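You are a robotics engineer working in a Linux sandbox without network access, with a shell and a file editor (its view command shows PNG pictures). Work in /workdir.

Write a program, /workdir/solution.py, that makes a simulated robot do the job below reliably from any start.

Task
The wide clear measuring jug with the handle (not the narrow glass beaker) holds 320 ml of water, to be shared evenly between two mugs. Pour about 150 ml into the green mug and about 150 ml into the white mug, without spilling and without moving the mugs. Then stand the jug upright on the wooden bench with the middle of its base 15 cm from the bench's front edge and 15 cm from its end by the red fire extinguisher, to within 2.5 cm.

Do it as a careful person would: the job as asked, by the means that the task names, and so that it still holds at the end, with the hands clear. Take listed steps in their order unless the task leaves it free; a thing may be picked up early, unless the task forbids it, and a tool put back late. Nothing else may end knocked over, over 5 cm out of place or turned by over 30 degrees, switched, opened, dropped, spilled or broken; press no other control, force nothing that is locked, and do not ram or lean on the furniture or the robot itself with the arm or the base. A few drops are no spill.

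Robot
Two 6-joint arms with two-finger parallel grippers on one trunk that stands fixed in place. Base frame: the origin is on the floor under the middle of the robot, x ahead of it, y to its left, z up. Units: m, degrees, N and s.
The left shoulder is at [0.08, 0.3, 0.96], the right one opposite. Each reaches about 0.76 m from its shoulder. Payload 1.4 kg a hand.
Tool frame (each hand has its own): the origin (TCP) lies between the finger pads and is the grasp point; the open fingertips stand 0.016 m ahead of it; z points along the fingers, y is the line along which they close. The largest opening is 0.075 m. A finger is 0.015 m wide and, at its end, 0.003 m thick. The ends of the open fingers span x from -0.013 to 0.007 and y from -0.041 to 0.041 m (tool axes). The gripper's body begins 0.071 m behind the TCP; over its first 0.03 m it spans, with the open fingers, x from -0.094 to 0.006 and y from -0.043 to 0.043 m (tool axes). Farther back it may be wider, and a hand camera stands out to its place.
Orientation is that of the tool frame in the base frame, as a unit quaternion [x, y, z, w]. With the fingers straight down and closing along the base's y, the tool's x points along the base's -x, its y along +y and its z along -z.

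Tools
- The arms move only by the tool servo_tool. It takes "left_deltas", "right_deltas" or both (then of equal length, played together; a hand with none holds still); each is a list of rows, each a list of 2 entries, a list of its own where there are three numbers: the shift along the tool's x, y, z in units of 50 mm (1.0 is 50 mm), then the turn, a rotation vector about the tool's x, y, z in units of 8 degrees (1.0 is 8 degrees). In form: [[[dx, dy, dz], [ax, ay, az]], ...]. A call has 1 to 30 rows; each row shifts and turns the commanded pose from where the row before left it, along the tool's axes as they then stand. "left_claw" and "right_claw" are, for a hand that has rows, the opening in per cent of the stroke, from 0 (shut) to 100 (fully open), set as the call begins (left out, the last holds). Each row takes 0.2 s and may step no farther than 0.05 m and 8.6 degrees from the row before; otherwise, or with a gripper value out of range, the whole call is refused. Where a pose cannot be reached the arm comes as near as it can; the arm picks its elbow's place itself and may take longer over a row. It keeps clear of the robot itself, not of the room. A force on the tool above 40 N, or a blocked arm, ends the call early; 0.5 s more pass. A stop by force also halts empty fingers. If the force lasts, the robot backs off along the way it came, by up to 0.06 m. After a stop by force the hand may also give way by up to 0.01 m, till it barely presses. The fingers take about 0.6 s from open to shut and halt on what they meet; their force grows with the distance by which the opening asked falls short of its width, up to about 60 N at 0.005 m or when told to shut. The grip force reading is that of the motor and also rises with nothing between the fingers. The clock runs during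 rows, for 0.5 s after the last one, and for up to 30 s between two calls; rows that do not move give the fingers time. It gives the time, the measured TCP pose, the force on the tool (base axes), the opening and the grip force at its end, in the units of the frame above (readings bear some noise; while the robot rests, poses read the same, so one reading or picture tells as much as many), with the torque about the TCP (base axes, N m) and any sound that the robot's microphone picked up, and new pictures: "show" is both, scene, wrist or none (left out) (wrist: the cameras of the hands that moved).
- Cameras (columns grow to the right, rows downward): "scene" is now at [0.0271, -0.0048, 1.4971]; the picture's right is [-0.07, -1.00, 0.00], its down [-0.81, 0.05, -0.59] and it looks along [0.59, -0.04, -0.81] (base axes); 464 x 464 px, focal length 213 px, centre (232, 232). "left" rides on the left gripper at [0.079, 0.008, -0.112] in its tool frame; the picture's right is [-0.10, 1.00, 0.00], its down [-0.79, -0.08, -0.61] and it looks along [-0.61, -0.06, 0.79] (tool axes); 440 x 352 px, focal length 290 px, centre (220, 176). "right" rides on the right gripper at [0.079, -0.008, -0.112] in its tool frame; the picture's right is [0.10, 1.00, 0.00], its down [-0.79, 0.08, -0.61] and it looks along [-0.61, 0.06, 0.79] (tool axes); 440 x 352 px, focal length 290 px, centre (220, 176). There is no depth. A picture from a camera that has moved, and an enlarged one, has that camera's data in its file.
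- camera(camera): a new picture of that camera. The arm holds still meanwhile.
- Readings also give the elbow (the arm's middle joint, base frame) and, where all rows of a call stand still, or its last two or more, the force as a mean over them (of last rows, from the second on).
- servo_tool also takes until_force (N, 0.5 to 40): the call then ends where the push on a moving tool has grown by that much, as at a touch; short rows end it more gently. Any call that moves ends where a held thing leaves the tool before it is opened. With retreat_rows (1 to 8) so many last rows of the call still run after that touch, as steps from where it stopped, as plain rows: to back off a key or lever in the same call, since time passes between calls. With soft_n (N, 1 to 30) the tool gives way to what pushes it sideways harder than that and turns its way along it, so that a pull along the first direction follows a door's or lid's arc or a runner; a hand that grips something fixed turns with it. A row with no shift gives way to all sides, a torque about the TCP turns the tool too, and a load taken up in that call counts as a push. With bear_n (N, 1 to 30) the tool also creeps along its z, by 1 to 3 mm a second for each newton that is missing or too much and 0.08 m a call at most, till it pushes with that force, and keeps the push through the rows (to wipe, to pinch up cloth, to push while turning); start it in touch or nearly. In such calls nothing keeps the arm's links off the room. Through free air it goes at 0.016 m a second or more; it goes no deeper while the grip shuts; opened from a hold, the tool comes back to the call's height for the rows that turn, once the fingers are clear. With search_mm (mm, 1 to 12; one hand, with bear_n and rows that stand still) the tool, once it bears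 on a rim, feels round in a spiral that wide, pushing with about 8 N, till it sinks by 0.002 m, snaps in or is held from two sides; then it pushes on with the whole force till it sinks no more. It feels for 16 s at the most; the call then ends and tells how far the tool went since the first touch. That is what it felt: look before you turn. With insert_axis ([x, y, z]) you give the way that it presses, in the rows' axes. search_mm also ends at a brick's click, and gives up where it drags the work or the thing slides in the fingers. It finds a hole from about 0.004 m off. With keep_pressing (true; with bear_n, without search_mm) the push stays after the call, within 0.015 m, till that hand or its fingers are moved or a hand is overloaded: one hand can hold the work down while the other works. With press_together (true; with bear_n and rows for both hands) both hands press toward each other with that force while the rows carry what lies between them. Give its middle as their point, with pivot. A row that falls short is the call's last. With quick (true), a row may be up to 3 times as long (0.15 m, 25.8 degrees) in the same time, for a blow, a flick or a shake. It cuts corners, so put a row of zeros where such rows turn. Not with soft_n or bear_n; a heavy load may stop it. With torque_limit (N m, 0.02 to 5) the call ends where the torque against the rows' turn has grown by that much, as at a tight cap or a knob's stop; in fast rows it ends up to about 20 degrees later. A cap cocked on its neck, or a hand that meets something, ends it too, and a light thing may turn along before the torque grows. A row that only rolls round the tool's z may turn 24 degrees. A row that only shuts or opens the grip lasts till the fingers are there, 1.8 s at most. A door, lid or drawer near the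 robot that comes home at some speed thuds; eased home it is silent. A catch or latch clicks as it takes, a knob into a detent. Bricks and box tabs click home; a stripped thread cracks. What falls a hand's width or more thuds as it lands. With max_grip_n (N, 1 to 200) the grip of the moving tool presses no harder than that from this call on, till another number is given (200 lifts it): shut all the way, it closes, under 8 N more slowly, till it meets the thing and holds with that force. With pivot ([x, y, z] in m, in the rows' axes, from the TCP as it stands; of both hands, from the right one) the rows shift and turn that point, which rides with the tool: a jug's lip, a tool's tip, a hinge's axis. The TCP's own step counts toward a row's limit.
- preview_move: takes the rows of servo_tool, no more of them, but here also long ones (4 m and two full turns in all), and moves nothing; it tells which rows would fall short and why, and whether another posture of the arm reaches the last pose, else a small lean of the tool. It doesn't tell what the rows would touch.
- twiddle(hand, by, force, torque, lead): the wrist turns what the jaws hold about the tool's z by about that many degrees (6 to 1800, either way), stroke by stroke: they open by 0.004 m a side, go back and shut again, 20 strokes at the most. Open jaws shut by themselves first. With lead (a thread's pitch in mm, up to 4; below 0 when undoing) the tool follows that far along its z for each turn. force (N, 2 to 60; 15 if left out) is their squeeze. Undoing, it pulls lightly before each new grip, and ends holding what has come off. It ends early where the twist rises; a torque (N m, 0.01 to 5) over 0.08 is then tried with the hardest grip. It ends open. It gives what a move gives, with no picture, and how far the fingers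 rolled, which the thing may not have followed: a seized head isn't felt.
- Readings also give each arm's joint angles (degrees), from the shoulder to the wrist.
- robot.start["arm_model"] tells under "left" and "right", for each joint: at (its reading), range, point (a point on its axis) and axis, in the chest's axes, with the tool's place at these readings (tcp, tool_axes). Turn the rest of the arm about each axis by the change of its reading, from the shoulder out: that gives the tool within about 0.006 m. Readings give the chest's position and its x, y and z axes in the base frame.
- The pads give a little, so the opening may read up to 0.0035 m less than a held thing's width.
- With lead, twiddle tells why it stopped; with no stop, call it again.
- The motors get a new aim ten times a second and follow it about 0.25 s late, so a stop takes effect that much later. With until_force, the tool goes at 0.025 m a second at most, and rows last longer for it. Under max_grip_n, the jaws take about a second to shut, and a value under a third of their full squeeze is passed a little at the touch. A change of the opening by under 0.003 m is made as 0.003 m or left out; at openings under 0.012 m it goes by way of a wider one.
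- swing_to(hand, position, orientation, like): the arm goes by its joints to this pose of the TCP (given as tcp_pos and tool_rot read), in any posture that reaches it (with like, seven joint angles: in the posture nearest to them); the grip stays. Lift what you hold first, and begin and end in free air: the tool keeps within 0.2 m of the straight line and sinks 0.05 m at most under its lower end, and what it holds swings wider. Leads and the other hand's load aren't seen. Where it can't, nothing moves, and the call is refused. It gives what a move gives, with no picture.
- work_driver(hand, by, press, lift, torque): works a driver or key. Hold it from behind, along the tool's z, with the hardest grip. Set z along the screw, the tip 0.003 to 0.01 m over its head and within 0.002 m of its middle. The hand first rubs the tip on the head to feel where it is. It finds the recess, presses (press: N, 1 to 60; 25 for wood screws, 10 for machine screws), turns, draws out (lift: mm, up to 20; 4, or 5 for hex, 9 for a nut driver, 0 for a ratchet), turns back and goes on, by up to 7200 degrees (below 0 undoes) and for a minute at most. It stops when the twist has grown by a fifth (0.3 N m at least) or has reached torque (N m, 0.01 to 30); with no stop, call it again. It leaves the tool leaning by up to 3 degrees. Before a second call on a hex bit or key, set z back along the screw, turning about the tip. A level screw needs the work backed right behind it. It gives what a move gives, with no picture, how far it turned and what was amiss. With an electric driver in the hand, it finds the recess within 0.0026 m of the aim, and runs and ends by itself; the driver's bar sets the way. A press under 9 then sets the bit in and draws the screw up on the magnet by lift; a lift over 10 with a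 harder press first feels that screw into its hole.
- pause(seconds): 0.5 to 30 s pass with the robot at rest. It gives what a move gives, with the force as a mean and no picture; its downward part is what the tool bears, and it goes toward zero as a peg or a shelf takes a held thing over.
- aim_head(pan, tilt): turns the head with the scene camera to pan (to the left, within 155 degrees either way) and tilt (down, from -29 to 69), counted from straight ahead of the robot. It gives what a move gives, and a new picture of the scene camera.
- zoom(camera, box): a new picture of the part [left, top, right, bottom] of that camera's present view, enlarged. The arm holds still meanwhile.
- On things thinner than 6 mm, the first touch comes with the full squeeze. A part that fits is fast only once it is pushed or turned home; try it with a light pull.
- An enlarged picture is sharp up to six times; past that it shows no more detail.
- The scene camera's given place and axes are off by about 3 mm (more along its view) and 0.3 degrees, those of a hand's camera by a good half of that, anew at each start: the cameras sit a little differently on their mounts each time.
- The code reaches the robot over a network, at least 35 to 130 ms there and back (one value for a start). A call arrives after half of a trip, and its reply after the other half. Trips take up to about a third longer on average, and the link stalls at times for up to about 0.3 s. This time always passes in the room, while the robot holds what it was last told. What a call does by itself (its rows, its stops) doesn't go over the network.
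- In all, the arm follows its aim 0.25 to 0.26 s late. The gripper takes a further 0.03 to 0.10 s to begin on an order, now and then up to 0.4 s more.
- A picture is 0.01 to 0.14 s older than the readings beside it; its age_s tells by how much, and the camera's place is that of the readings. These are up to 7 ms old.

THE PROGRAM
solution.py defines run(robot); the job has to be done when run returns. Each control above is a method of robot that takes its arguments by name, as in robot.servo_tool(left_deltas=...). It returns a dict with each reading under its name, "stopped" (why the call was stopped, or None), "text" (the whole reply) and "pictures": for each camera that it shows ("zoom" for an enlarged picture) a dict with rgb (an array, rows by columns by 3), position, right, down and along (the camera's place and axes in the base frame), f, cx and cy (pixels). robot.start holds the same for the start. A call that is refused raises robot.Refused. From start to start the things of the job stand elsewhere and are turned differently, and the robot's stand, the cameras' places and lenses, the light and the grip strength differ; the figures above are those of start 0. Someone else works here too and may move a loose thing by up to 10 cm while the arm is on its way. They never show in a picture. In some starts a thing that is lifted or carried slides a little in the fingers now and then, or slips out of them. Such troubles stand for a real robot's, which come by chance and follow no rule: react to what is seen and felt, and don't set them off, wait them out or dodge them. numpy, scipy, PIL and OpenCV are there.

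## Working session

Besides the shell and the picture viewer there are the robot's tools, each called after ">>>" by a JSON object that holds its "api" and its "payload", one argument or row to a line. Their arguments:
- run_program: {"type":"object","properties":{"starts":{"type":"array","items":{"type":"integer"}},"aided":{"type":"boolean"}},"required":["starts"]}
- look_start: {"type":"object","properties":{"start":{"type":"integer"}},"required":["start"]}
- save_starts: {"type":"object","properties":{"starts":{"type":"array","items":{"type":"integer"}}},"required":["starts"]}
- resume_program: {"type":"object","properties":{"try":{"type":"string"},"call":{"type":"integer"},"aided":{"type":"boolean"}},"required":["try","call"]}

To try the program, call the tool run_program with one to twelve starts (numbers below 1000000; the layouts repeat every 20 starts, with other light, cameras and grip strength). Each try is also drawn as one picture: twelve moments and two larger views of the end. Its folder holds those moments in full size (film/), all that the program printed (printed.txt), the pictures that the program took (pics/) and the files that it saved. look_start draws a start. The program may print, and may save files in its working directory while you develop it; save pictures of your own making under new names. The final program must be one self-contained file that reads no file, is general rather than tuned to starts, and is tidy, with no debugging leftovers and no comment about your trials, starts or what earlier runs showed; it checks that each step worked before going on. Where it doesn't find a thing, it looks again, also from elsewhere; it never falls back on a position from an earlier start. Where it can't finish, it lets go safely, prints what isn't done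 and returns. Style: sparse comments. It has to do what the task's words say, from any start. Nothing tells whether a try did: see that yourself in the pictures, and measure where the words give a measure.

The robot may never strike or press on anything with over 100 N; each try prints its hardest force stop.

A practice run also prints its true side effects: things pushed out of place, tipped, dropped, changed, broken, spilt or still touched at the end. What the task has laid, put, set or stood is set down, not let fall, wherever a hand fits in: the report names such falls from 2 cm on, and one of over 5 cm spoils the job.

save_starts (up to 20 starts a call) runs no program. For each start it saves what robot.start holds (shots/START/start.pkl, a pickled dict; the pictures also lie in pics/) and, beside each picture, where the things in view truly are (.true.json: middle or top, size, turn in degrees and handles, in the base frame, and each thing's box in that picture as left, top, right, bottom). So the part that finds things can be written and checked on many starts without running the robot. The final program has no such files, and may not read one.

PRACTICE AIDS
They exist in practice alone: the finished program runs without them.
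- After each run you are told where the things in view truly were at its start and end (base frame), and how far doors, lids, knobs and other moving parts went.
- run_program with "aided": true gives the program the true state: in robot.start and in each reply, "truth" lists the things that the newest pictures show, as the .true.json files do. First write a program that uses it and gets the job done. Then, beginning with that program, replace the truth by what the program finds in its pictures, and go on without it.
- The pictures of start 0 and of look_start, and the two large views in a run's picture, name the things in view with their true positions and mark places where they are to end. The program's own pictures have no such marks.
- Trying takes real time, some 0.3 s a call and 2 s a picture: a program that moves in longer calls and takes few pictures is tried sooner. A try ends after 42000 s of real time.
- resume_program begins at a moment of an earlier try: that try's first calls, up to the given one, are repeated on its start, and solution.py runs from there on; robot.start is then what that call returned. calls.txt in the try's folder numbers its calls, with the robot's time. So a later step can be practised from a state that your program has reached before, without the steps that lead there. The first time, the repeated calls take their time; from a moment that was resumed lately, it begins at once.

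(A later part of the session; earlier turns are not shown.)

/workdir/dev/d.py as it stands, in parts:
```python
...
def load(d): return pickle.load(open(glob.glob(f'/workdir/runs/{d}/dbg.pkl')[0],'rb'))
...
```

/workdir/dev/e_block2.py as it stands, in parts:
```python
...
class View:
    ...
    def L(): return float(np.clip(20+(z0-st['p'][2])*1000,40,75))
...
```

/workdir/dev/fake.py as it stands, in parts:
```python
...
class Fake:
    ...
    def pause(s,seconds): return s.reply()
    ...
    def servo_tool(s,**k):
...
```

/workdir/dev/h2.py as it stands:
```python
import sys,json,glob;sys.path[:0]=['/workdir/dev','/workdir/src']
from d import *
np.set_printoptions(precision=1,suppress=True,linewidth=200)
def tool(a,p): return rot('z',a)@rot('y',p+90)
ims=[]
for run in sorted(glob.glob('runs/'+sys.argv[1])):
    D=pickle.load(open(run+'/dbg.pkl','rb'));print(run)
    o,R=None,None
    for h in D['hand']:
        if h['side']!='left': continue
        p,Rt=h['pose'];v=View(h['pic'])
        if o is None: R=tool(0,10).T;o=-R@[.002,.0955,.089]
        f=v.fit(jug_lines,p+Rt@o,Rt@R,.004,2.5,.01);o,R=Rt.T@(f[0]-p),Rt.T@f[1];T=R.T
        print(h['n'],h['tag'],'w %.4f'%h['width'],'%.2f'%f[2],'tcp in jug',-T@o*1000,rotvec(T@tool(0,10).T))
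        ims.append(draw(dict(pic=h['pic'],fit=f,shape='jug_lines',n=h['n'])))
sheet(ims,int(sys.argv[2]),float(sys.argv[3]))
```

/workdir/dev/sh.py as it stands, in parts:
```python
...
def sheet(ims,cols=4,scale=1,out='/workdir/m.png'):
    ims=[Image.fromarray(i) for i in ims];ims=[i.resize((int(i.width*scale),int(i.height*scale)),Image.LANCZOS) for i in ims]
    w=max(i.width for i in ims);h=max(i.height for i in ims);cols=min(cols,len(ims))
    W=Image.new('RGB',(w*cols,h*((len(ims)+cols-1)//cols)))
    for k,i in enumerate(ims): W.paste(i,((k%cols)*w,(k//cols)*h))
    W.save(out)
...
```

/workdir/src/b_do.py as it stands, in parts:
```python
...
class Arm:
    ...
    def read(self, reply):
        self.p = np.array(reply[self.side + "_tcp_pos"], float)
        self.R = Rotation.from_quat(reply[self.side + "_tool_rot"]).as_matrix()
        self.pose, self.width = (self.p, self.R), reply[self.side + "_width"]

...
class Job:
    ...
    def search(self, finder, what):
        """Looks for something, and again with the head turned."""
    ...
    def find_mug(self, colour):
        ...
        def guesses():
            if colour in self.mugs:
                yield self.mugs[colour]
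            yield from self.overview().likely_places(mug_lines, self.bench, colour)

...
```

View /workdir/m.png

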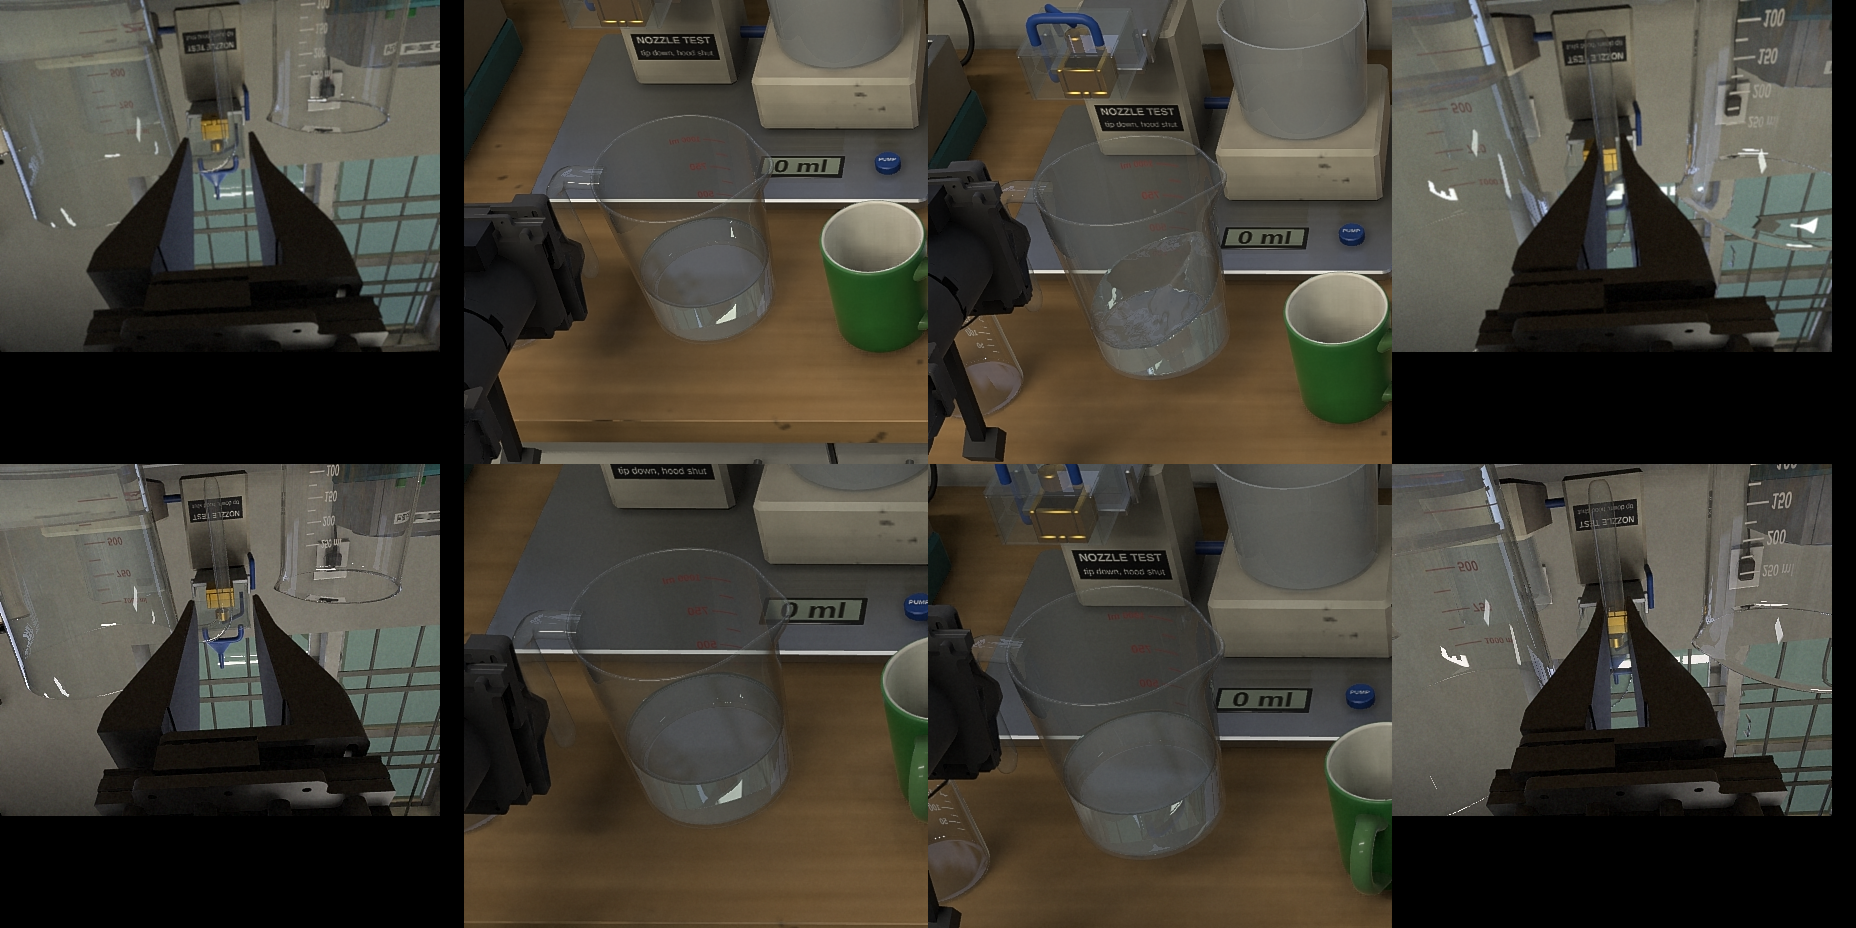

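```bash
cd /workdir && python3 dev/h2.py 018_start88874 4 0.9; for d in runs/018_*; do echo -n "${d#runs/018_start}: "; grep -E "FIT sight" $d/dbg.txt | python3 -c "
import sys,re
seen={}
for l in sys.stdin:
    n=l.split()[0];m=re.search(r'score (\S+).*moved \[(.*?)\] \[(.*?)\]',l)
    seen[n]=(m[1],[round(float(x)) for x in m[2].split()],[round(float(x)) for x in m[3].split()])
print(' '.join('%s:%.0f/%.0f'%(v[0][:3],sum(x*x for x in v[1])**.5,sum(x*x for x in v[2])**.5) for v in seen.values()))"; done
```

```text
runs/018_start88874
27 grip w 0.0094 0.44 tcp in jug [ 2.6 94.6 91. ] [-0.2  1.2  0.8]
30 sight w 0.0094 0.32 tcp in jug [ 1.3 94.2 94.1] [-0.4 -5.8  1.6]
36 sight w 0.0094 0.46 tcp in jug [ 3.9 94.5 89.9] [-2.1 -7.8  1.2]
40 sight w 0.0094 0.45 tcp in jug [ 3.5 94.5 89.6] [-2.1 -7.9  1.3]
43 tip w 0.0094 0.47 tcp in jug [ 3.  94.3 88.6] [-2.2 -8.1  1.3]
47 tip w 0.0094 0.49 tcp in jug [ 2.3 94.7 88.8] [-2.  -8.1  1.3]
55 sight w 0.0094 0.38 tcp in jug [ 3.1 94.6 89. ] [-1.7 -8.6  1.4]
59 sight w 0.0094 0.39 tcp in jug [ 3.3 94.9 88.5] [-1.9 -8.8  1.5]
62 tip w 0.0092 0.34 tcp in jug [ 2.9 94.9 88.6] [-1.8 -8.5  1.6]
68 sight w 0.0092 0.44 tcp in jug [ 5.5 94.6 90.9] [-1.1 -7.5  0.4]
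71 sight w 0.0092 0.40 tcp in jug [ 5.7 94.  92.4] [-0.9 -6.8  0.4]
123457: 1.4:10/5 1.1:7/1 1.1:1/0 0.9:9/4 0.9:1/0 1.4:10/1 1.3:2/1 1.1:4/2 1.1:6/2 1.1:1/1
12347: 1.4:6/1 1.1:3/0 1.1:2/1 1.0:3/1 0.9:1/0 1.3:10/3 1.3:2/0 1.2:8/1 1.1:9/2 1.3:2/0
332: 1.4:8/2 1.2:2/1 1.0:5/1 0.8:11/0 0.8:9/2 1.2:6/5 1.2:4/0 1.0:1/1 1.1:19/3 1.1:7/1
40100: 1.3:11/9 1.2:6/4 1.0:5/1 0.8:8/3 0.7:0/1 1.5:13/3 1.5:1/0 1.2:5/1 1.2:6/3 1.3:6/0
4015: 1.5:4/1 1.2:3/1 1.1:1/0 1.0:2/4 1.0:4/1 1.4:3/1 1.4:1/0 1.1:2/2 1.2:3/5 1.3:3/0
5221: 1.5:12/4 1.2:8/4 0.9:2/1 0.9:14/8 0.8:6/1 1.5:27/5 1.5:1/0 1.3:5/1 1.2:10/2 1.3:2/0
598: 1.4:11/5 1.2:7/2 1.1:2/1 0.9:8/0 0.8:5/0 1.3:5/1 1.3:2/0 1.1:5/0 1.1:4/2 1.2:1/0
650011: 1.3:9/3 1.1:1/0 0.9:0/1 0.7:2/0 0.7:5/1 1.3:20/7 1.2:1/0 1.0:3/3 1.1:11/7 1.1:2/1
77342: 1.3:8/2 1.0:13/2 1.0:6/0 1.0:11/1 0.9:2/0 1.3:28/4 1.4:1/0 1.0:5/1 1.1:7/3 1.0:0/0
88874: 1.5:9/7 1.3:11/1 1.1:5/2 1.1:2/1 1.0:1/0 1.4:20/5 1.5:3/1 1.2:7/1 1.3:16/5 1.3:2/0
903: 1.4:22/5 1.2:2/2 1.1:1/0 0.9:7/2 1.0:4/0 1.4:6/4 1.5:2/0 1.2:2/1 1.4:6/2 1.3:1/0
999999: 1.5:7/3 1.2:5/1 1.2:2/0 1.0:8/2 0.9:1/0 1.5:17/2 1.5:2/0 1.1:4/2 1.1:6/4 1.1:8/1
```

View /workdir/m.png

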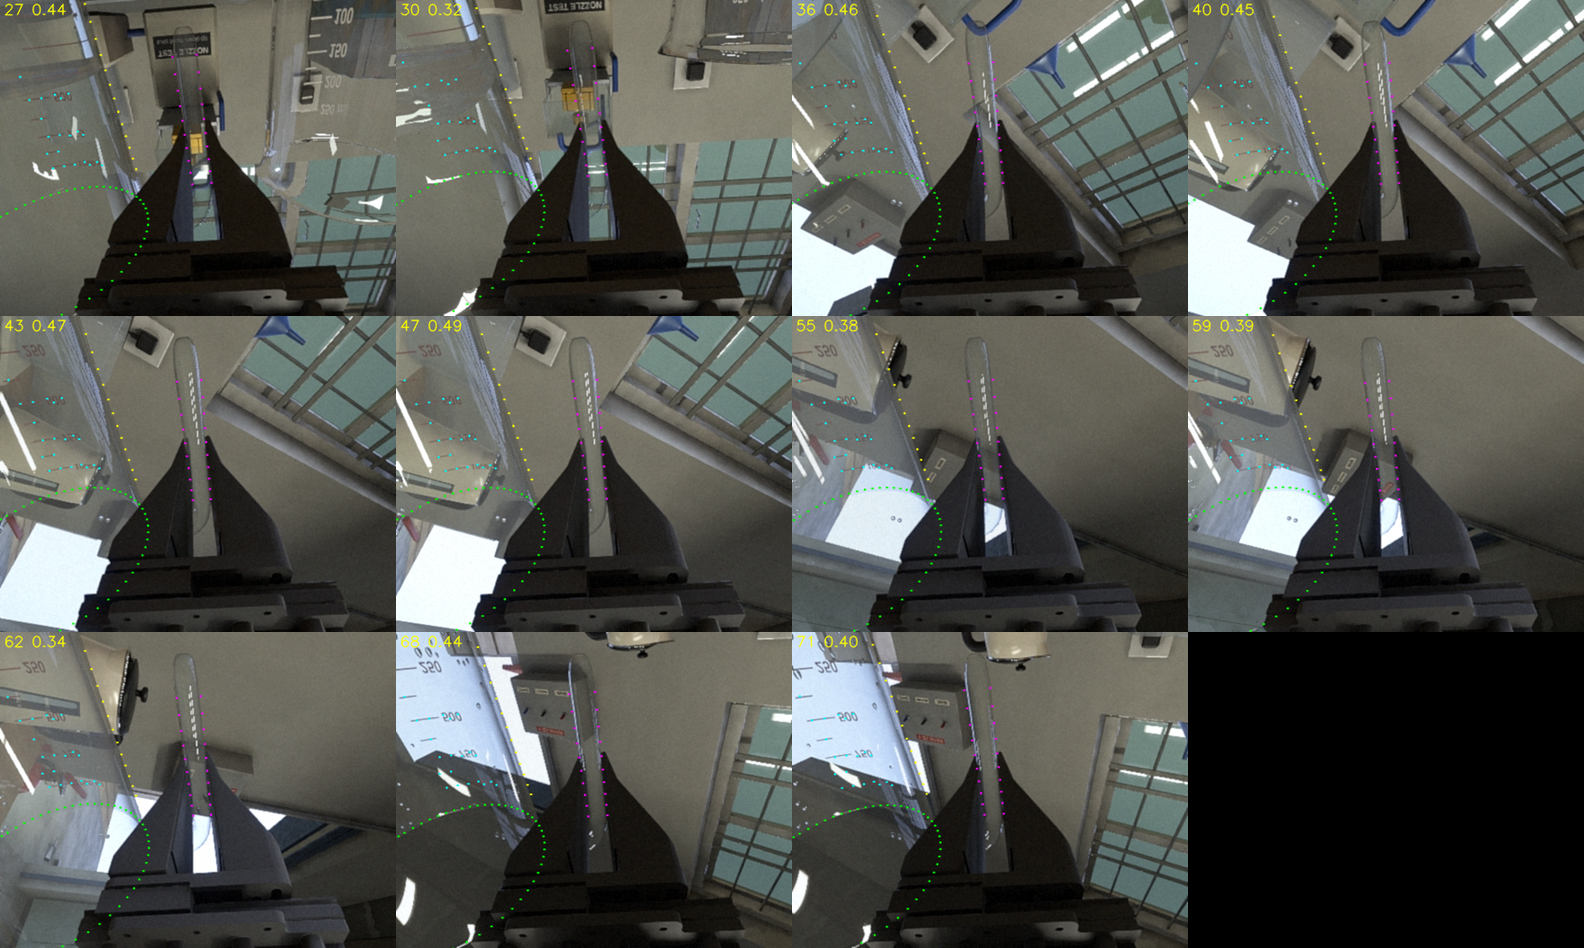

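```bash
cd /workdir && for s in 999999 598 4015; do echo == $s; tail -28 runs/018_start$s/dbg.txt | head -24 | cut -c1-190; done; python3 dev/d.py '018_start999999,018_start598,018_start4015' put_down 4 1
```

```text
== 999999
 81  155.0 right 6 err [-2.  -2.2 -0.6] [ 0.   0.4 -0.3] w 0.0599 
 82  156.0 right 2 err [1.8 0.7 2.7] [ 0.2 -0.1 -0.1] w 0.0599 
 83  156.9 right 2 err [1.5 1.6 2.1] [-0.  -0.1  0.1] w 0.0599 
 84  159.9 right 12 err [-2.2 -0.4  2.8] [-0.1 -0.3  0.2] w 0.0599 
 85  160.9 right 2 err [ 0.  -0.5  0.1] [ 0.1 -0.1  0.2] w 0.0599 
 86  164.9 right 7 err [-1.8  4.5 -3.7] [0.1 0.5 1.8] w 0.0084 
 88  167.1 right 8 err [-0.4 -1.8  8. ] [-2.2 -1.6  0.5] w 0.0081 tilt 2.7 base z 100 lead 16
 89  169.3 left 8 err [ 0.8 -1.7  6.4] [-1.  -0.8 -0.4] w 0.0095 tilt 1.3 base z 102 lead 7
 90  171.4 left 7 err [ 0.2  0.4 -0.2] [0. 0. 0.] w 0.0335 
 91  174.4 left 12 err [ 2.   0.5 -1.9] [0.5 0.1 0.4] w 0.0335 
 92  176.8 left 9 err [-3.3  2.7 -5.8] [0.1 0.3 0.2] w 0.0335 
 93  176.8 FIT sight<<lambda><search jug score 1.19 at [385.3  -8.6 967.3] moved [2.1 0.2 2.9] [ 0.4  0.1 -1.5] tilt 2.3 yaw -30.3 
 95  180.7 right 4 err [ 0.3 -4.6  3.8] [-1.3 -1.5 -0.7] w 0.0081 tilt 2.0 base z 127 lead 13
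 96  183.7 right 12 err [2.2 3.  2.4] [1.  0.7 0.5] w 0.0070 tilt 1.2 base z 128 lead 10
 97  187.3 right 15 err [-5.2 -2.6 -2.9] [ 0.4  0.9 -0.5] w 0.0070 tilt 1.0 base z 58 lead 15
 98  187.3 FIT sight<put_down<deliver jug score 1.18 at [ 597.  -197.6  925.7] moved [-3.6  4.  -1.1] [ 2.5 -3.3 -1.8] tilt 3.7 yaw -65.8 
 99  190.7 right 5 err [2.  2.  4.7] [ 0.1 -0.6 -0.1] w 0.0070 tilt 0.6 base z 30 lead 9
100  190.7 FIT sight<put_down<deliver jug score 1.15 at [ 637.6 -204.6  889.1] moved [ 5.  -3.5 -5.2] [ 0.1 -0.6  0.4] tilt 1.2 yaw -63.3 
101  195.1 right 5 err [  0.8  -1.3 -11.1] [-0.1  1.1  0.3] w 0.0070 tilt 1.1 base z 2 lead 20
102  197.3 right 8 err [-1.6 -3.6 -2.6] [-0.6  0.7 -0.3] w 0.0070 tilt 1.8 base z -1 lead 5
103  200.3 right 7 err [-0.2  0.4 -0.1] [0. 0. 0.] w 0.0340 
104  203.5 right 13 err [ 5.6 -0.3 -5.1] [-0.  -0.   0.1] w 0.0340 
105  207.3 right 16 err [-1.7  3.4 12.5] [ 0.1 -1.4 -0.2] w 0.0340 
106  207.3 FIT finder<search<find_jug jug score 1.41 at [ 616.2 -206.7  864.5] moved [-12.4  -2.6   0.2] [ 0.1 -0.2 -0.3] tilt 0.2 yaw -63.9 
== 598
 87  164.2 right 2 err [2.  1.5 2.1] [ 0.3 -0.  -0.1] w 0.0600 
 88  165.2 right 2 err [ 0.4 -0.3 -4.1] [-0.   0.4 -0.1] w 0.0600 
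 89  167.9 right 11 err [-1.8 -1.3  8.7] [ 0.4 -0.8 -0. ] w 0.0600 
 90  169.1 right 3 err [-0.   0.9  0.4] [ 0.1 -0.3  0.3] w 0.0600 
 91  172.8 right 7 err [ 1.4  1.  -2.4] [-0.1 -0.  -0.1] w 0.0074 
 93  175.0 right 8 err [ 0.6 -0.7 10.9] [-1.6 -1.8  0.5] w 0.0074 tilt 3.2 base z 117 lead 13
 94  177.2 left 8 err [ 0.7 -1.8  4.3] [-0.6 -1.  -0.3] w 0.0095 tilt 1.9 base z 113 lead 5
 95  179.3 left 7 err [0.3 0.4 0.1] [-0.1  0.1  0.1] w 0.0335 
 96  182.3 left 12 err [1.3 1.3 2.8] [ 0.2 -0.1  0.3] w 0.0335 
 97  184.8 left 9 err [-3.2 -1.6 -7.5] [-0.1  0.8  0.4] w 0.0335 
 98  184.8 FIT sight<<lambda><search jug score 1.13 at [382.5 -10.6 977.8] moved [ 2.5 -3.  -2.7] [ 0.1  0.2 -0.3] tilt 3.0 yaw -29.5 
100  188.8 right 3 err [ 1.2 -4.9  4.3] [-1.8 -1.2 -0.3] w 0.0074 tilt 2.2 base z 127 lead 10
101  192.1 right 14 err [0.9 3.  1.3] [ 1.5  0.9 -0.2] w 0.0074 tilt 1.7 base z 128 lead 8
102  195.7 right 15 err [-5.5 -2.4 -0.7] [ 0.4  0.3 -0.5] w 0.0074 tilt 0.5 base z 60 lead 11
103  195.7 FIT sight<put_down<deliver jug score 1.15 at [ 589.7 -240.9  924.5] moved [-3.5 -1.9 -0.5] [ 2.  -0.5  0.8] tilt 2.4 yaw -63.4 
104  199.3 right 5 err [-3.3 -1.8 -2.7] [0.  0.8 0.1] w 0.0074 tilt 0.8 base z 22 lead 15
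105  199.3 FIT sight<put_down<deliver jug score 1.22 at [ 622.  -244.8  886.6] moved [-0.4  0.2  0.9] [-0.1  0.2  0.3] tilt 0.9 yaw -63.3 
106  202.8 right 4 err [ 4.4 -0.4  7.3] [-0.2 -1.   0.5] w 0.0074 tilt 1.0 base z 18 lead 8
107  204.2 right 4 err [ 0.7 -0.1 -3.7] [-0.4  0.1  0.1] w 0.0074 tilt 0.4 base z 2 lead 10
108  206.3 right 8 err [-2.6 -3.  -3. ] [-0.2  0.9 -0.5] w 0.0074 tilt 1.1 base z -1 lead 5
109  209.3 right 7 err [-0.4  0.7 -0.2] [-0.  -0.   0.1] w 0.0334 
110  212.5 right 13 err [ 6.5 -0.4 -4.4] [-0.  -0.4 -0. ] w 0.0334 
111  216.2 right 15 err [-3.6  2.1 12.7] [ 0.2 -0.9  0.1] w 0.0334 
112  216.2 FIT finder<search<find_jug jug score 1.44 at [ 619.7 -244.5  864.3] moved [-8.  -1.4  0.7] [ 0.2  0.1 -0.3] tilt 0.2 yaw -64.0 
== 4015
 82  151.4 right 2 err [ 1.1 -0.2  1.7] [ 0.1 -0.   0.2] w 0.0601 
 83  154.4 right 12 err [-0.3 -0.5  1.9] [-0.   0.1  0.1] w 0.0601 
 84  158.3 right 7 err [-2.2  5.  -2.4] [0.  0.2 2. ] w 0.0071 
 86  160.5 right 8 err [-0.4 -1.2  9.9] [-2.4 -1.8  0.8] w 0.0071 tilt 3.4 base z 110 lead 14
 87  162.7 left 8 err [ 0.4 -1.8  5. ] [-1.1 -0.9 -0.1] w 0.0087 tilt 1.8 base z 109 lead 5
 88  164.8 left 7 err [-0.4 -0.1 -1. ] [ 0.2  0.1 -0. ] w 0.0338 
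 89  167.8 left 12 err [ 1.6 -0.5  1.3] [ 0.1  0.1 -0.3] w 0.0338 
 90  170.2 left 9 err [-1.4  0.3 -6.3] [0.5 0.3 0.1] w 0.0338 
 91  170.2 FIT sight<<lambda><search jug score 1.13 at [383.7  -6.4 974. ] moved [ 0.3 -1.8  0.1] [ 0.9  0.9 -1.5] tilt 2.1 yaw -30.6 
 93  174.0 right 3 err [ 2.  -4.   4.3] [-1.  -1.4 -0.9] w 0.0071 tilt 1.7 base z 128 lead 11
 94  177.6 right 15 err [0.5 2.6 1.9] [ 1.5  1.  -0.2] w 0.0062 tilt 1.8 base z 128 lead 8
 95  181.1 right 15 err [-5.8 -2.8 -0.1] [ 0.5  0.3 -0.4] w 0.0062 tilt 0.6 base z 60 lead 11
 96  181.1 FIT sight<put_down<deliver jug score 1.24 at [ 604.5 -243.2  928.5] moved [ 1.4  3.2 -1. ] [ 2.1 -3.5 -1.7] tilt 4.2 yaw -67.2 
 97  184.7 right 5 err [ 1.4 -1.   2.7] [-0.  -0.8  0.2] w 0.0062 tilt 0.8 base z 28 lead 9
 98  184.7 FIT sight<put_down<deliver jug score 1.33 at [ 630.7 -248.   893. ] moved [-1.5  1.   1.8] [ 0.1  0.1 -0.2] tilt 0.7 yaw -65.1 
 99  188.4 right 4 err [ 0.6 -0.2  5. ] [ 0.1 -0.2  0. ] w 0.0062 tilt 0.2 base z 22 lead 7
100  189.7 right 4 err [ 0.1 -0.1 -3.9] [-0.3  0.7 -0.1] w 0.0062 tilt 0.8 base z 6 lead 8
101  191.0 right 3 err [2.9 1.  6.3] [-0.  -1.1  0.2] w 0.0062 tilt 1.1 base z 3 lead 5
102  192.1 right 3 err [2.1 0.9 5.6] [-0.  -1.2  0.2] w 0.0062 tilt 1.2 base z 2 lead 8
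103  194.3 right 8 err [-1.  -1.9  0.3] [-0.1  0.2 -0. ] w 0.0062 tilt 1.1 base z 3 lead 2
104  196.4 right 7 err [ 1.1 -0.1  1.1] [-0.1 -0.3 -0.3] w 0.0341 
105  199.6 right 13 err [ 3.6  0.8 -6.9] [ 0.   0.4 -0.1] w 0.0341 
106  203.2 right 15 err [-3.6  3.4  8.8] [ 0.2 -0.8  0. ] w 0.0341 
107  203.2 FIT finder<search<find_jug jug score 1.46 at [ 635.4 -248.1  864.2] moved [ 5.6 -0.7  0.2] [-0.1 -0.3  0.7] tilt 0.3 yaw -64.4 
```

View /workdir/m.png

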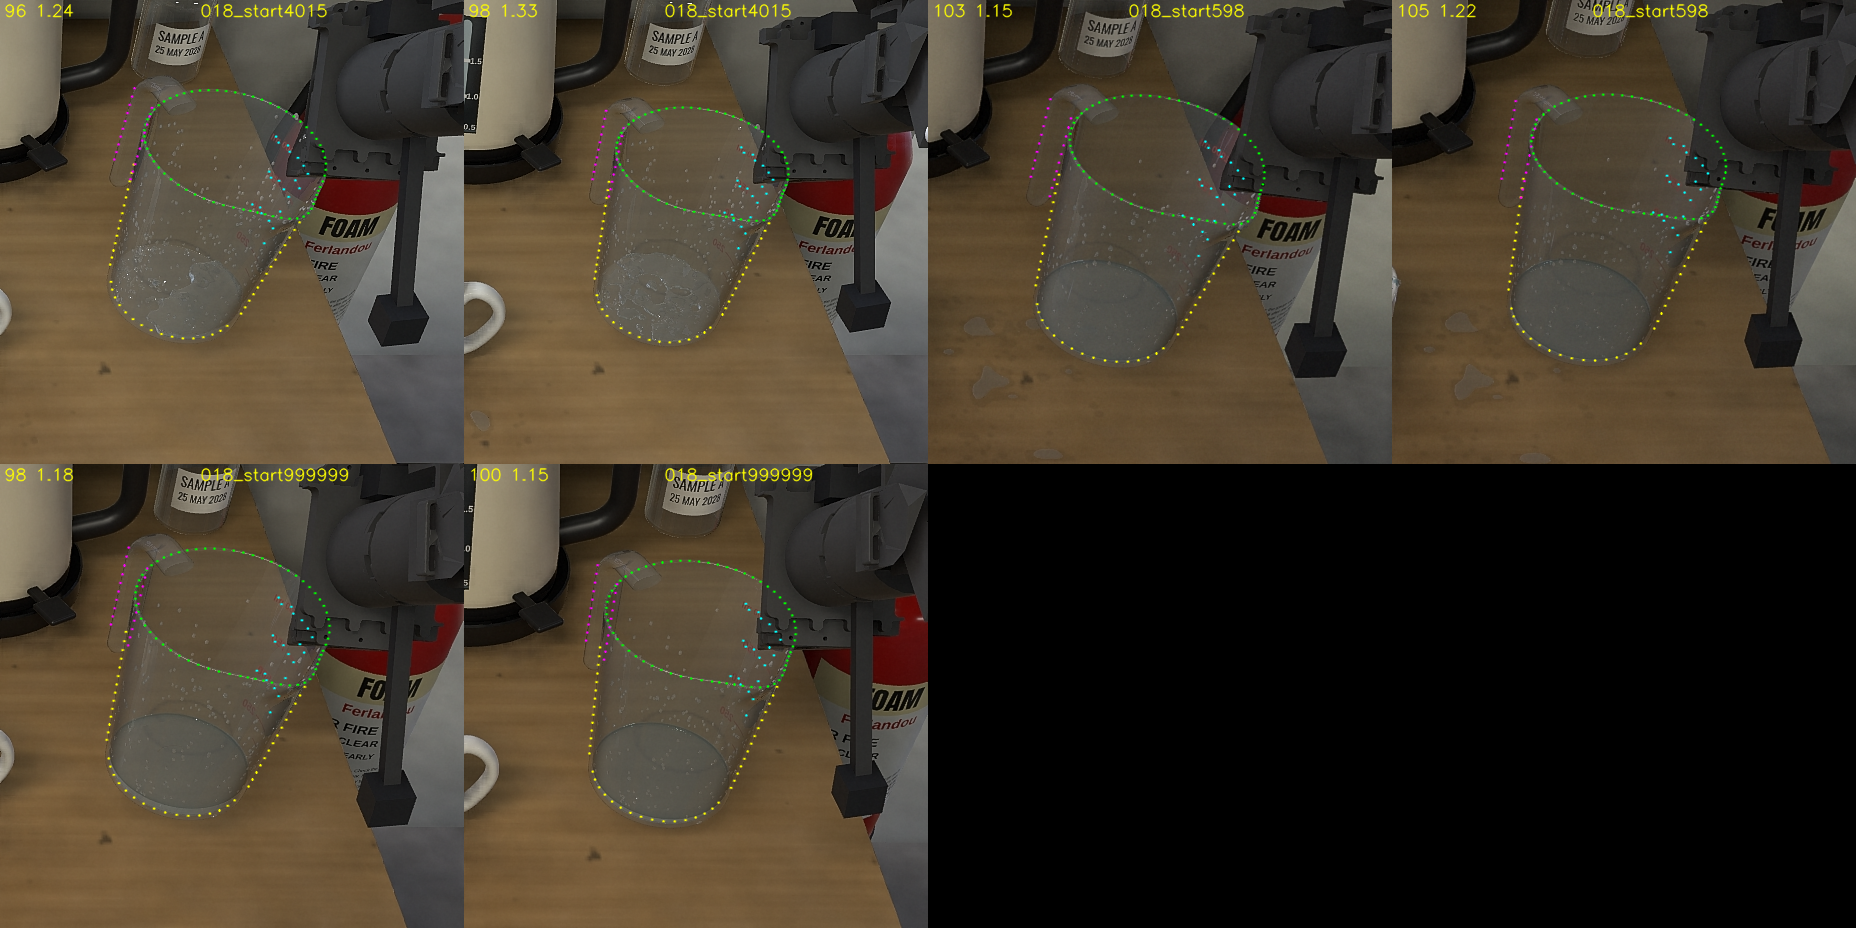

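```bash
cd /workdir && python3 dev/d.py '018_start*' puddle 4 1
```

```text
(no output)
```

View /workdir/m.png

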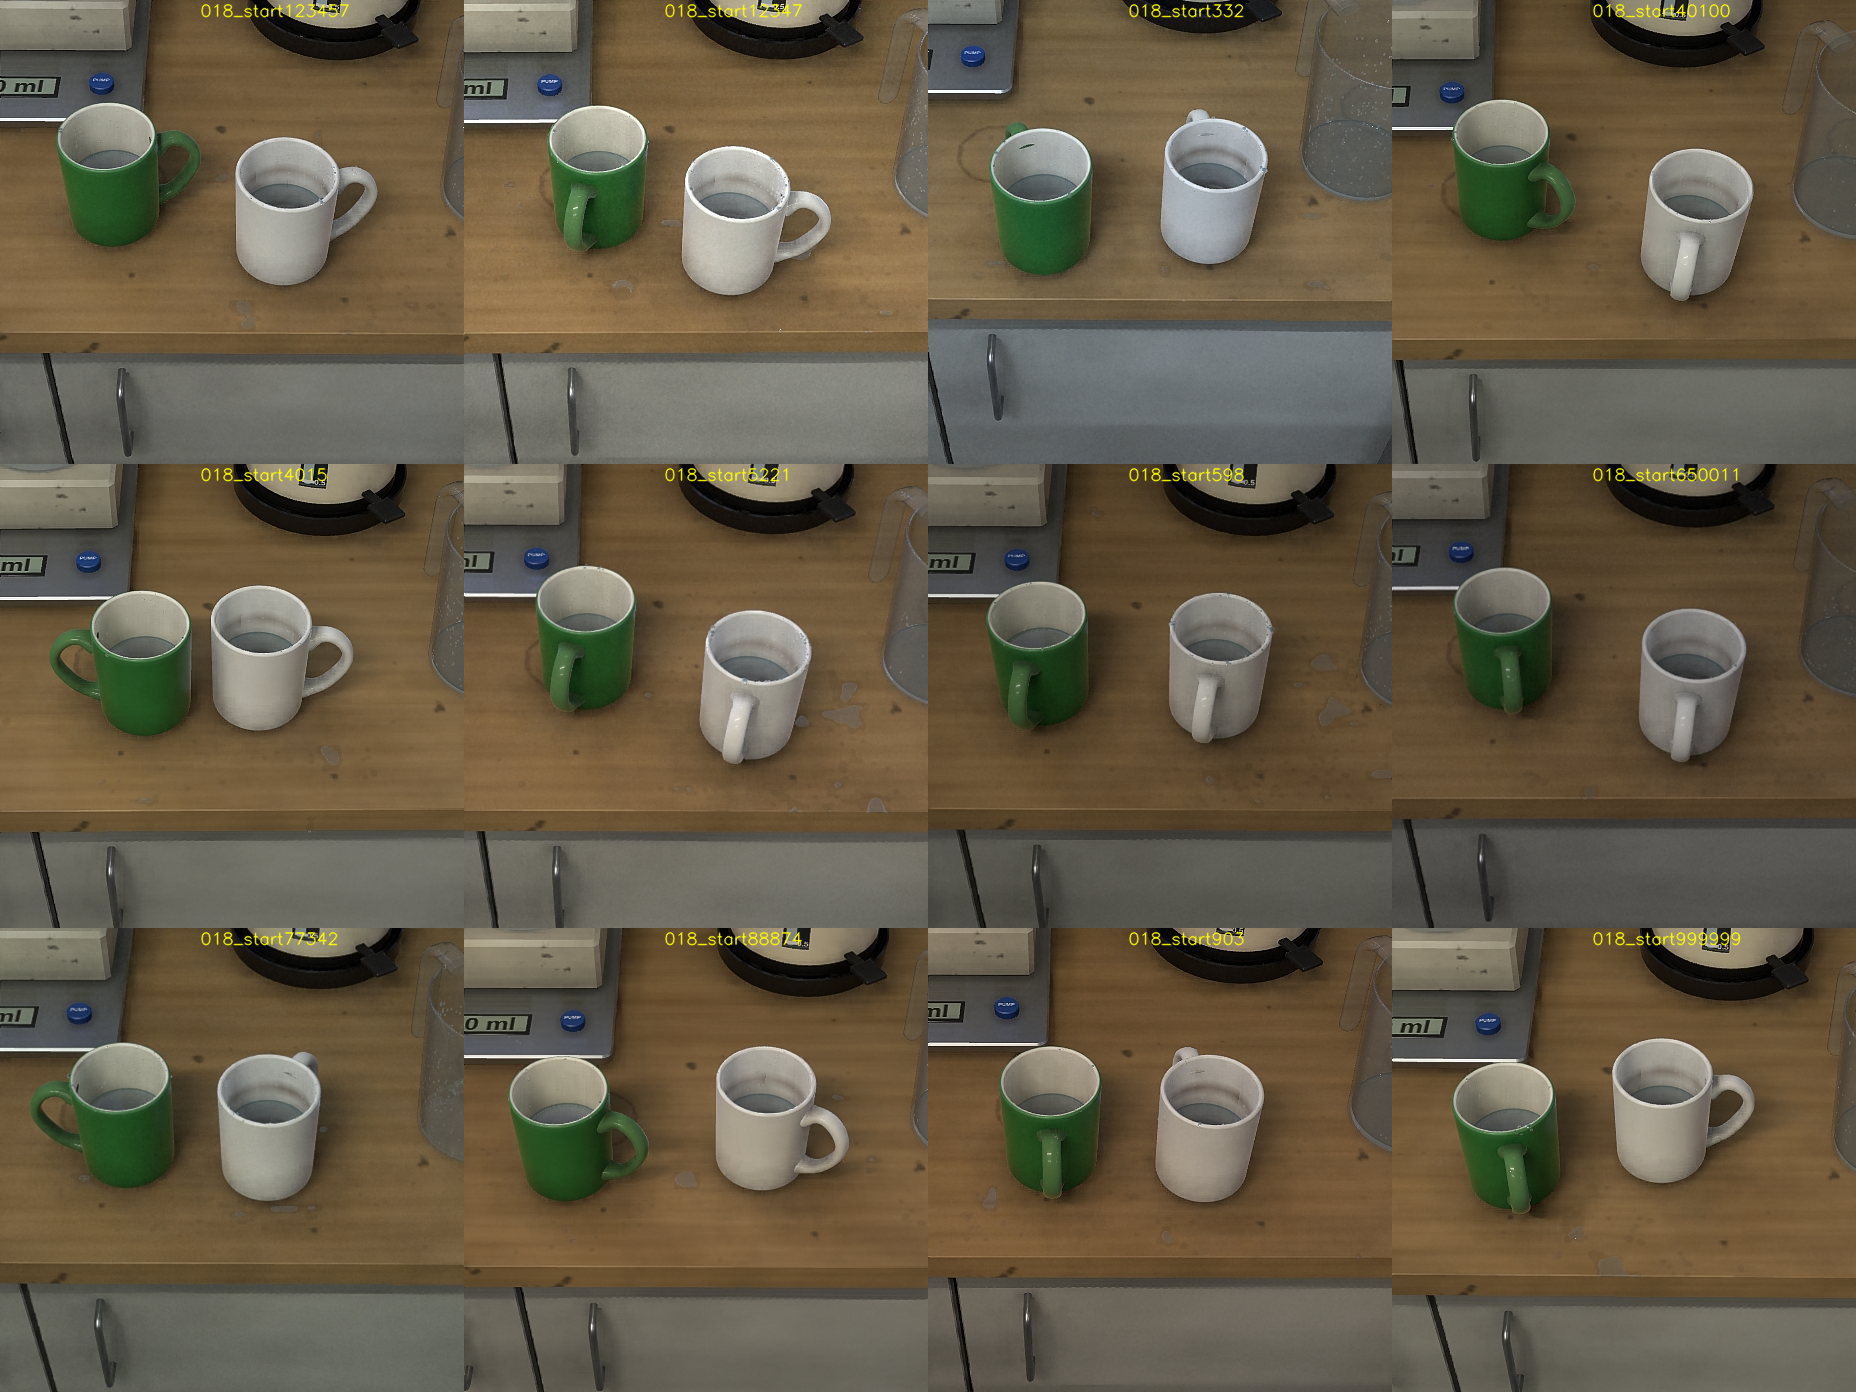

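```bash
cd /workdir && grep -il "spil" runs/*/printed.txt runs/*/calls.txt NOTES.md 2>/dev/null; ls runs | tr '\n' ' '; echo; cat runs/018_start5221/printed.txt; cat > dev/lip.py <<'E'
import sys;sys.path[:0]=['/workdir/dev','/workdir/src']
from d import *
import re
for run in sorted(glob.glob('runs/'+sys.argv[1])):
    T=open(run+'/dbg.txt').read().splitlines()
    print(run[5:].ljust(16),' | '.join(re.search(r'tilt (\S+)',a)[1]+' '+' '.join('%.0f'%float(x) for x in re.search(r'lip \[(.*?)\]',a)[1].split())+' '+b.split()[3][0] for a,b in zip(T,T[1:]) if ' TIP ' in b))
E
python3 dev/lip.py '018_*'
```

```text
NOTES.md
003_start0 004_start0 005_start0 006_start0 007_start0 008_start0 009_start0 010_start1 010_start10 010_start14 010_start2 011_start14 012_start20 012_start21 012_start22 012_start23 012_start24 012_start25 012_start26 012_start27 012_start28 012_start29 012_start30 012_start31 013_start29 014_start29 015_start29 016_start22 017_start24 017_start25 017_start26 017_start28 017_start29 017_start30 017_start33 017_start36 018_start123457 018_start12347 018_start332 018_start40100 018_start4015 018_start5221 018_start598 018_start650011 018_start77342 018_start88874 018_start903 018_start999999 
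STOPPED 38 stopped in row 6 (left hand): the arm was blocked; the comma
Done: the green mug holds about 146 ml.
Done: the white mug holds about 155 ml.
Done: the jug stands 1 mm from its place.
WATERS g182 125 g178 146 w22 131 w9 156
FINAL [146, 156] time 227.4 widths 100 97 97 97 96 95 95 95 95 95 95 95 75 73
018_start123457  56.4 6 22 39 g | 56.8 8 20 41 g | 70.5 11 21 68 w | 71.0 11 21 69 w
018_start12347   56.5 8 20 40 g | 56.0 9 19 42 g | 71.1 13 19 63 w | 72.9 14 20 60 w
018_start332     56.0 6 22 40 g | 57.3 8 21 41 g | 70.5 11 21 48 w | 71.0 12 20 48 w
018_start40100   55.8 8 19 53 g | 56.2 9 18 56 g | 71.1 15 19 70 w
018_start4015    56.3 7 20 37 g | 56.1 7 21 40 g | 71.6 12 21 53 w
018_start5221    55.9 16 18 45 g | 56.1 17 18 49 g | 70.0 12 23 82 w | 72.6 15 23 80 w
018_start598     56.5 4 20 38 g | 56.5 4 21 44 g | 71.1 12 20 69 w | 71.8 13 21 68 w
018_start650011  56.2 8 21 38 g | 56.2 9 20 42 g | 71.0 14 18 65 w | 71.5 14 19 66 w
018_start77342   56.1 14 20 57 g | 55.3 13 19 57 g | 72.1 13 23 64 w
018_start88874   55.9 2 20 53 g | 56.9 4 21 54 g | 70.8 10 19 59 w
018_start903     55.9 7 20 38 g | 57.1 8 21 41 g | 70.3 13 19 64 w
018_start999999  56.1 6 22 43 g | 56.2 4 21 45 g | 71.4 10 22 52 w
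```

```bash
cd /workdir && cat > dev/w2.py <<'E'
import sys;sys.path[:0]=['/workdir/dev','/workdir/src']
from d import *
ims=[]
for run in sys.argv[1].split(','):
    D=load(run);L=D['log']
    F=[f for f in D['fits'] if f.get('shape')=='mug_lines']
    sel=[f for f in F if L[f['n']-2][0]=='pause']
    for f in sel[-4:]:
        im=f['pic']['rgb'].copy()
        cv2.putText(im,'%s %d'%(run[9:],f['n']),(4,16),0,.55,(255,255,0),1,cv2.LINE_AA);ims.append(im)
sheet(ims,4,1)
E
python3 dev/w2.py 018_start5221,018_start598,018_start12347
```

```text
(no output)
```

View /workdir/m.png

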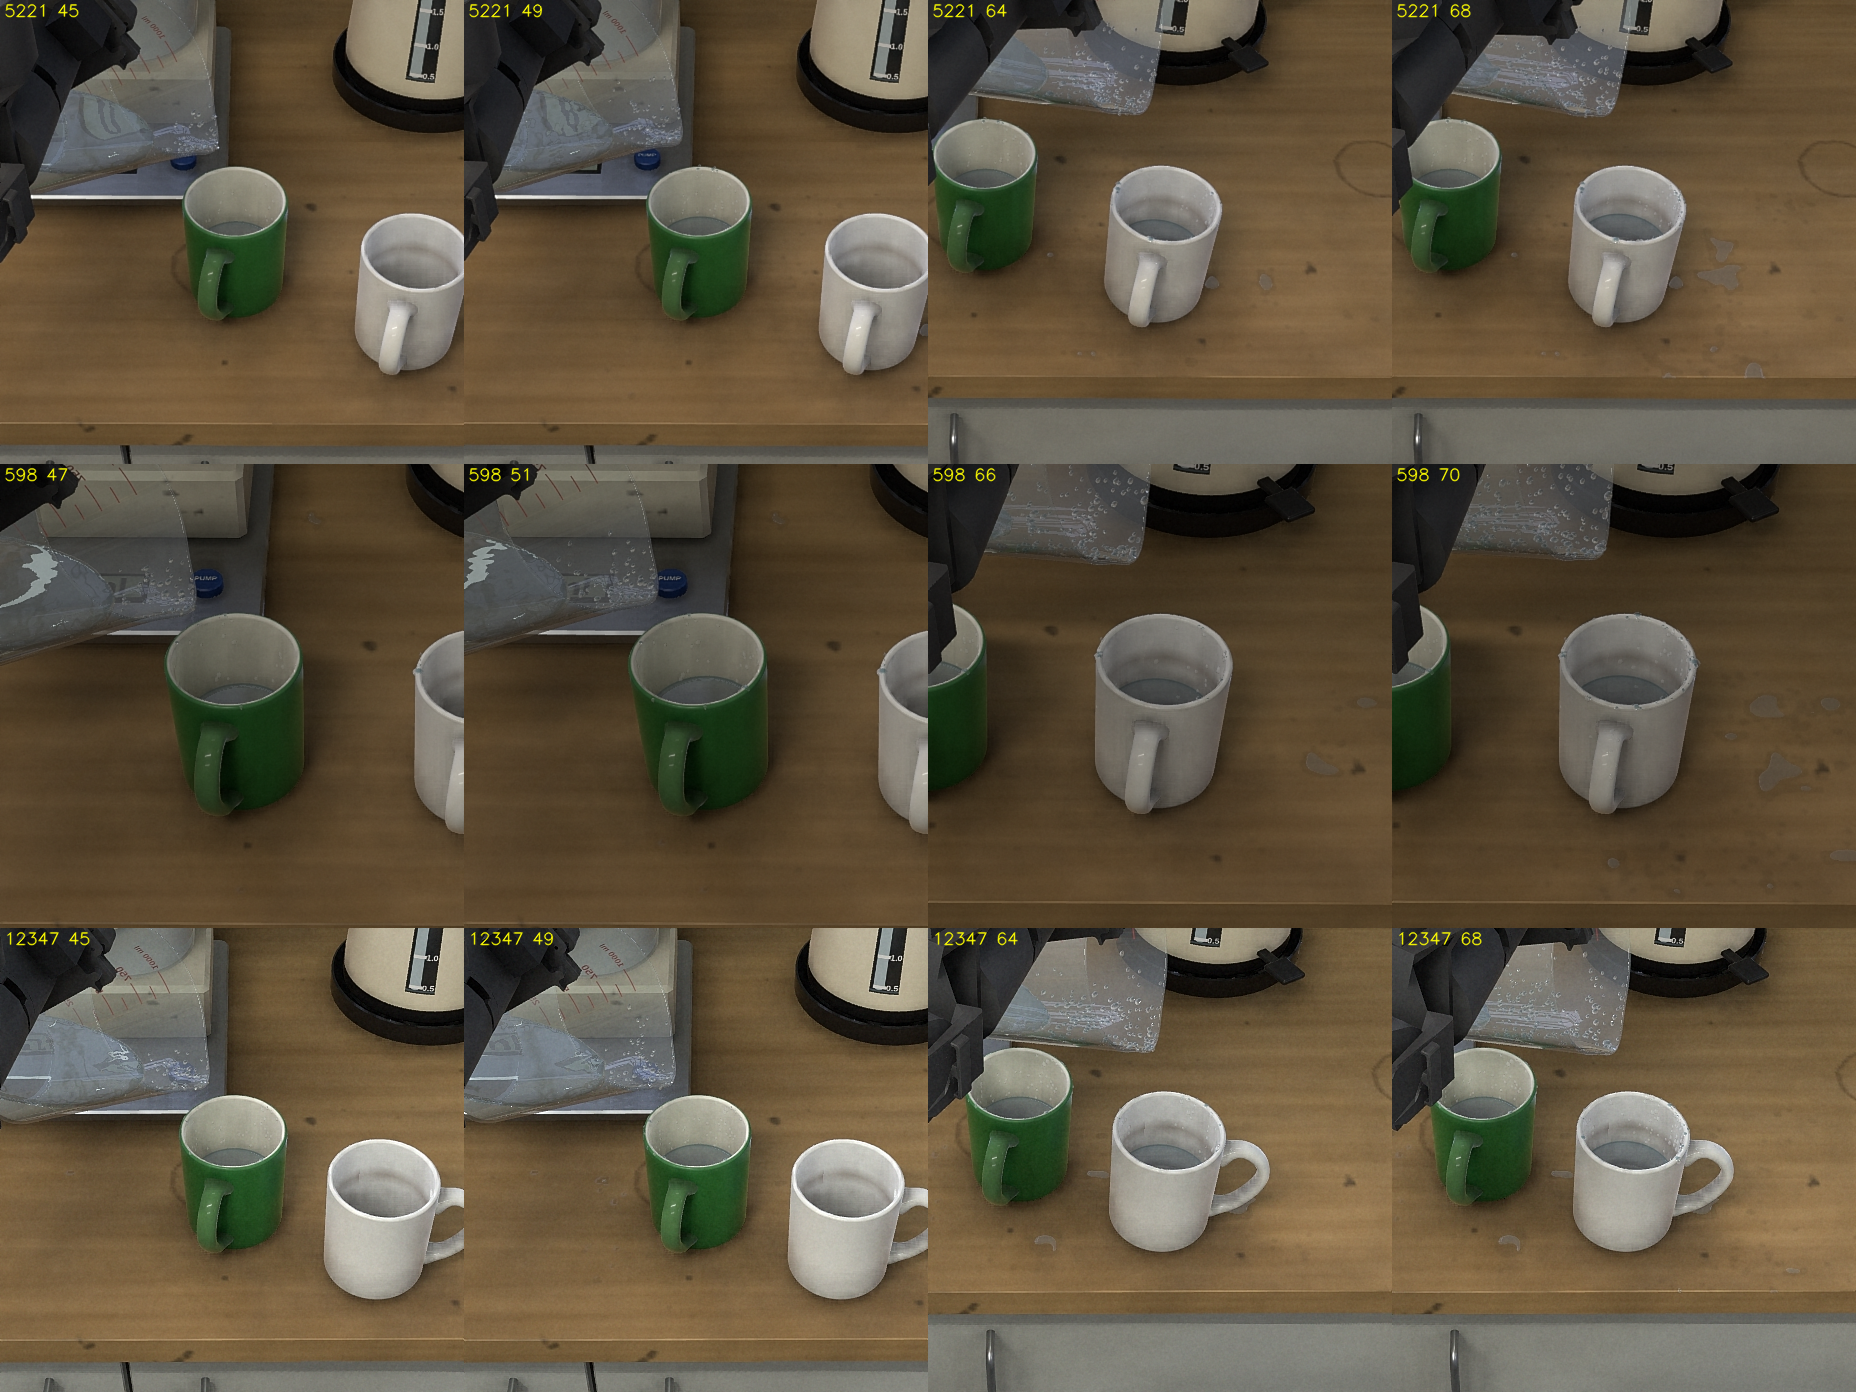

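```bash
cd /workdir && cut -c1-90 runs/018_start5221/calls.txt | sed -n 55,72p; cat > dev/mkexp.py <<'E'
import sys,pickle,numpy as np
from scipy.spatial.transform import Rotation as Ro
D=pickle.load(open(f'/workdir/runs/{sys.argv[1]}/dbg.pkl','rb'));L=D['log'];back=float(sys.argv[2])
tips=[i for i,(n,k,r) in enumerate(L) if n=='servo_tool' and len(k.get('left_deltas',[]))==30]
tips=[i for i in tips if i>50];print([i+1 for i in tips])
prev=[r for n,k,r in L[:tips[0]] if 'left_tool_rot' in r][-1]
R=Ro.from_quat(prev['left_tool_rot']).as_matrix();z=R[:,2];b=np.cross([0,0,1],z);b/=np.linalg.norm(b)
rows=[]
for i,(d,a) in enumerate(L[tips[0]][1]['left_deltas']):
    rows.append([(np.array(d)+(R.T@b*back/.05/14 if 8<=i<22 else 0)).round(5).tolist(),np.round(a,5).tolist()]);R=R@Ro.from_rotvec(np.array(a)*8,degrees=True).as_matrix()
box=[k['box'] for n,k,r in L[tips[0]:] if n=='zoom'][0];c=np.mean(np.reshape(box,(2,2)),0);box=[int(c[0]-40),int(c[1]-42),int(c[0]+60),int(c[1]+58)]
rest=[np.round(L[i][1]['left_deltas'],5).tolist() for i in tips[1:]]
open('/workdir/solution.py','w').write(f'''def run(robot):
    for rows in {[rows]+rest}:
        robot.servo_tool(left_deltas=rows); robot.pause(seconds=3); robot.zoom(camera="scene", box={box})
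''')
E
python3 dev/mkexp.py 018_start5221 0.008
```

```text
55 105.5 s camera
56 105.6 s zoom
57 109.0 s servo_tool
58 109.1 s zoom
59 112.8 s camera
60 113.0 s zoom
61 121.6 s servo_tool
62 121.7 s camera
63 125.3 s pause
64 125.4 s zoom
65 133.9 s servo_tool
66 134.1 s camera
67 137.7 s pause
68 137.8 s zoom
69 145.2 s servo_tool
70 148.2 s servo_tool
71 148.4 s zoom
72 151.2 s camera
[61, 65]
```

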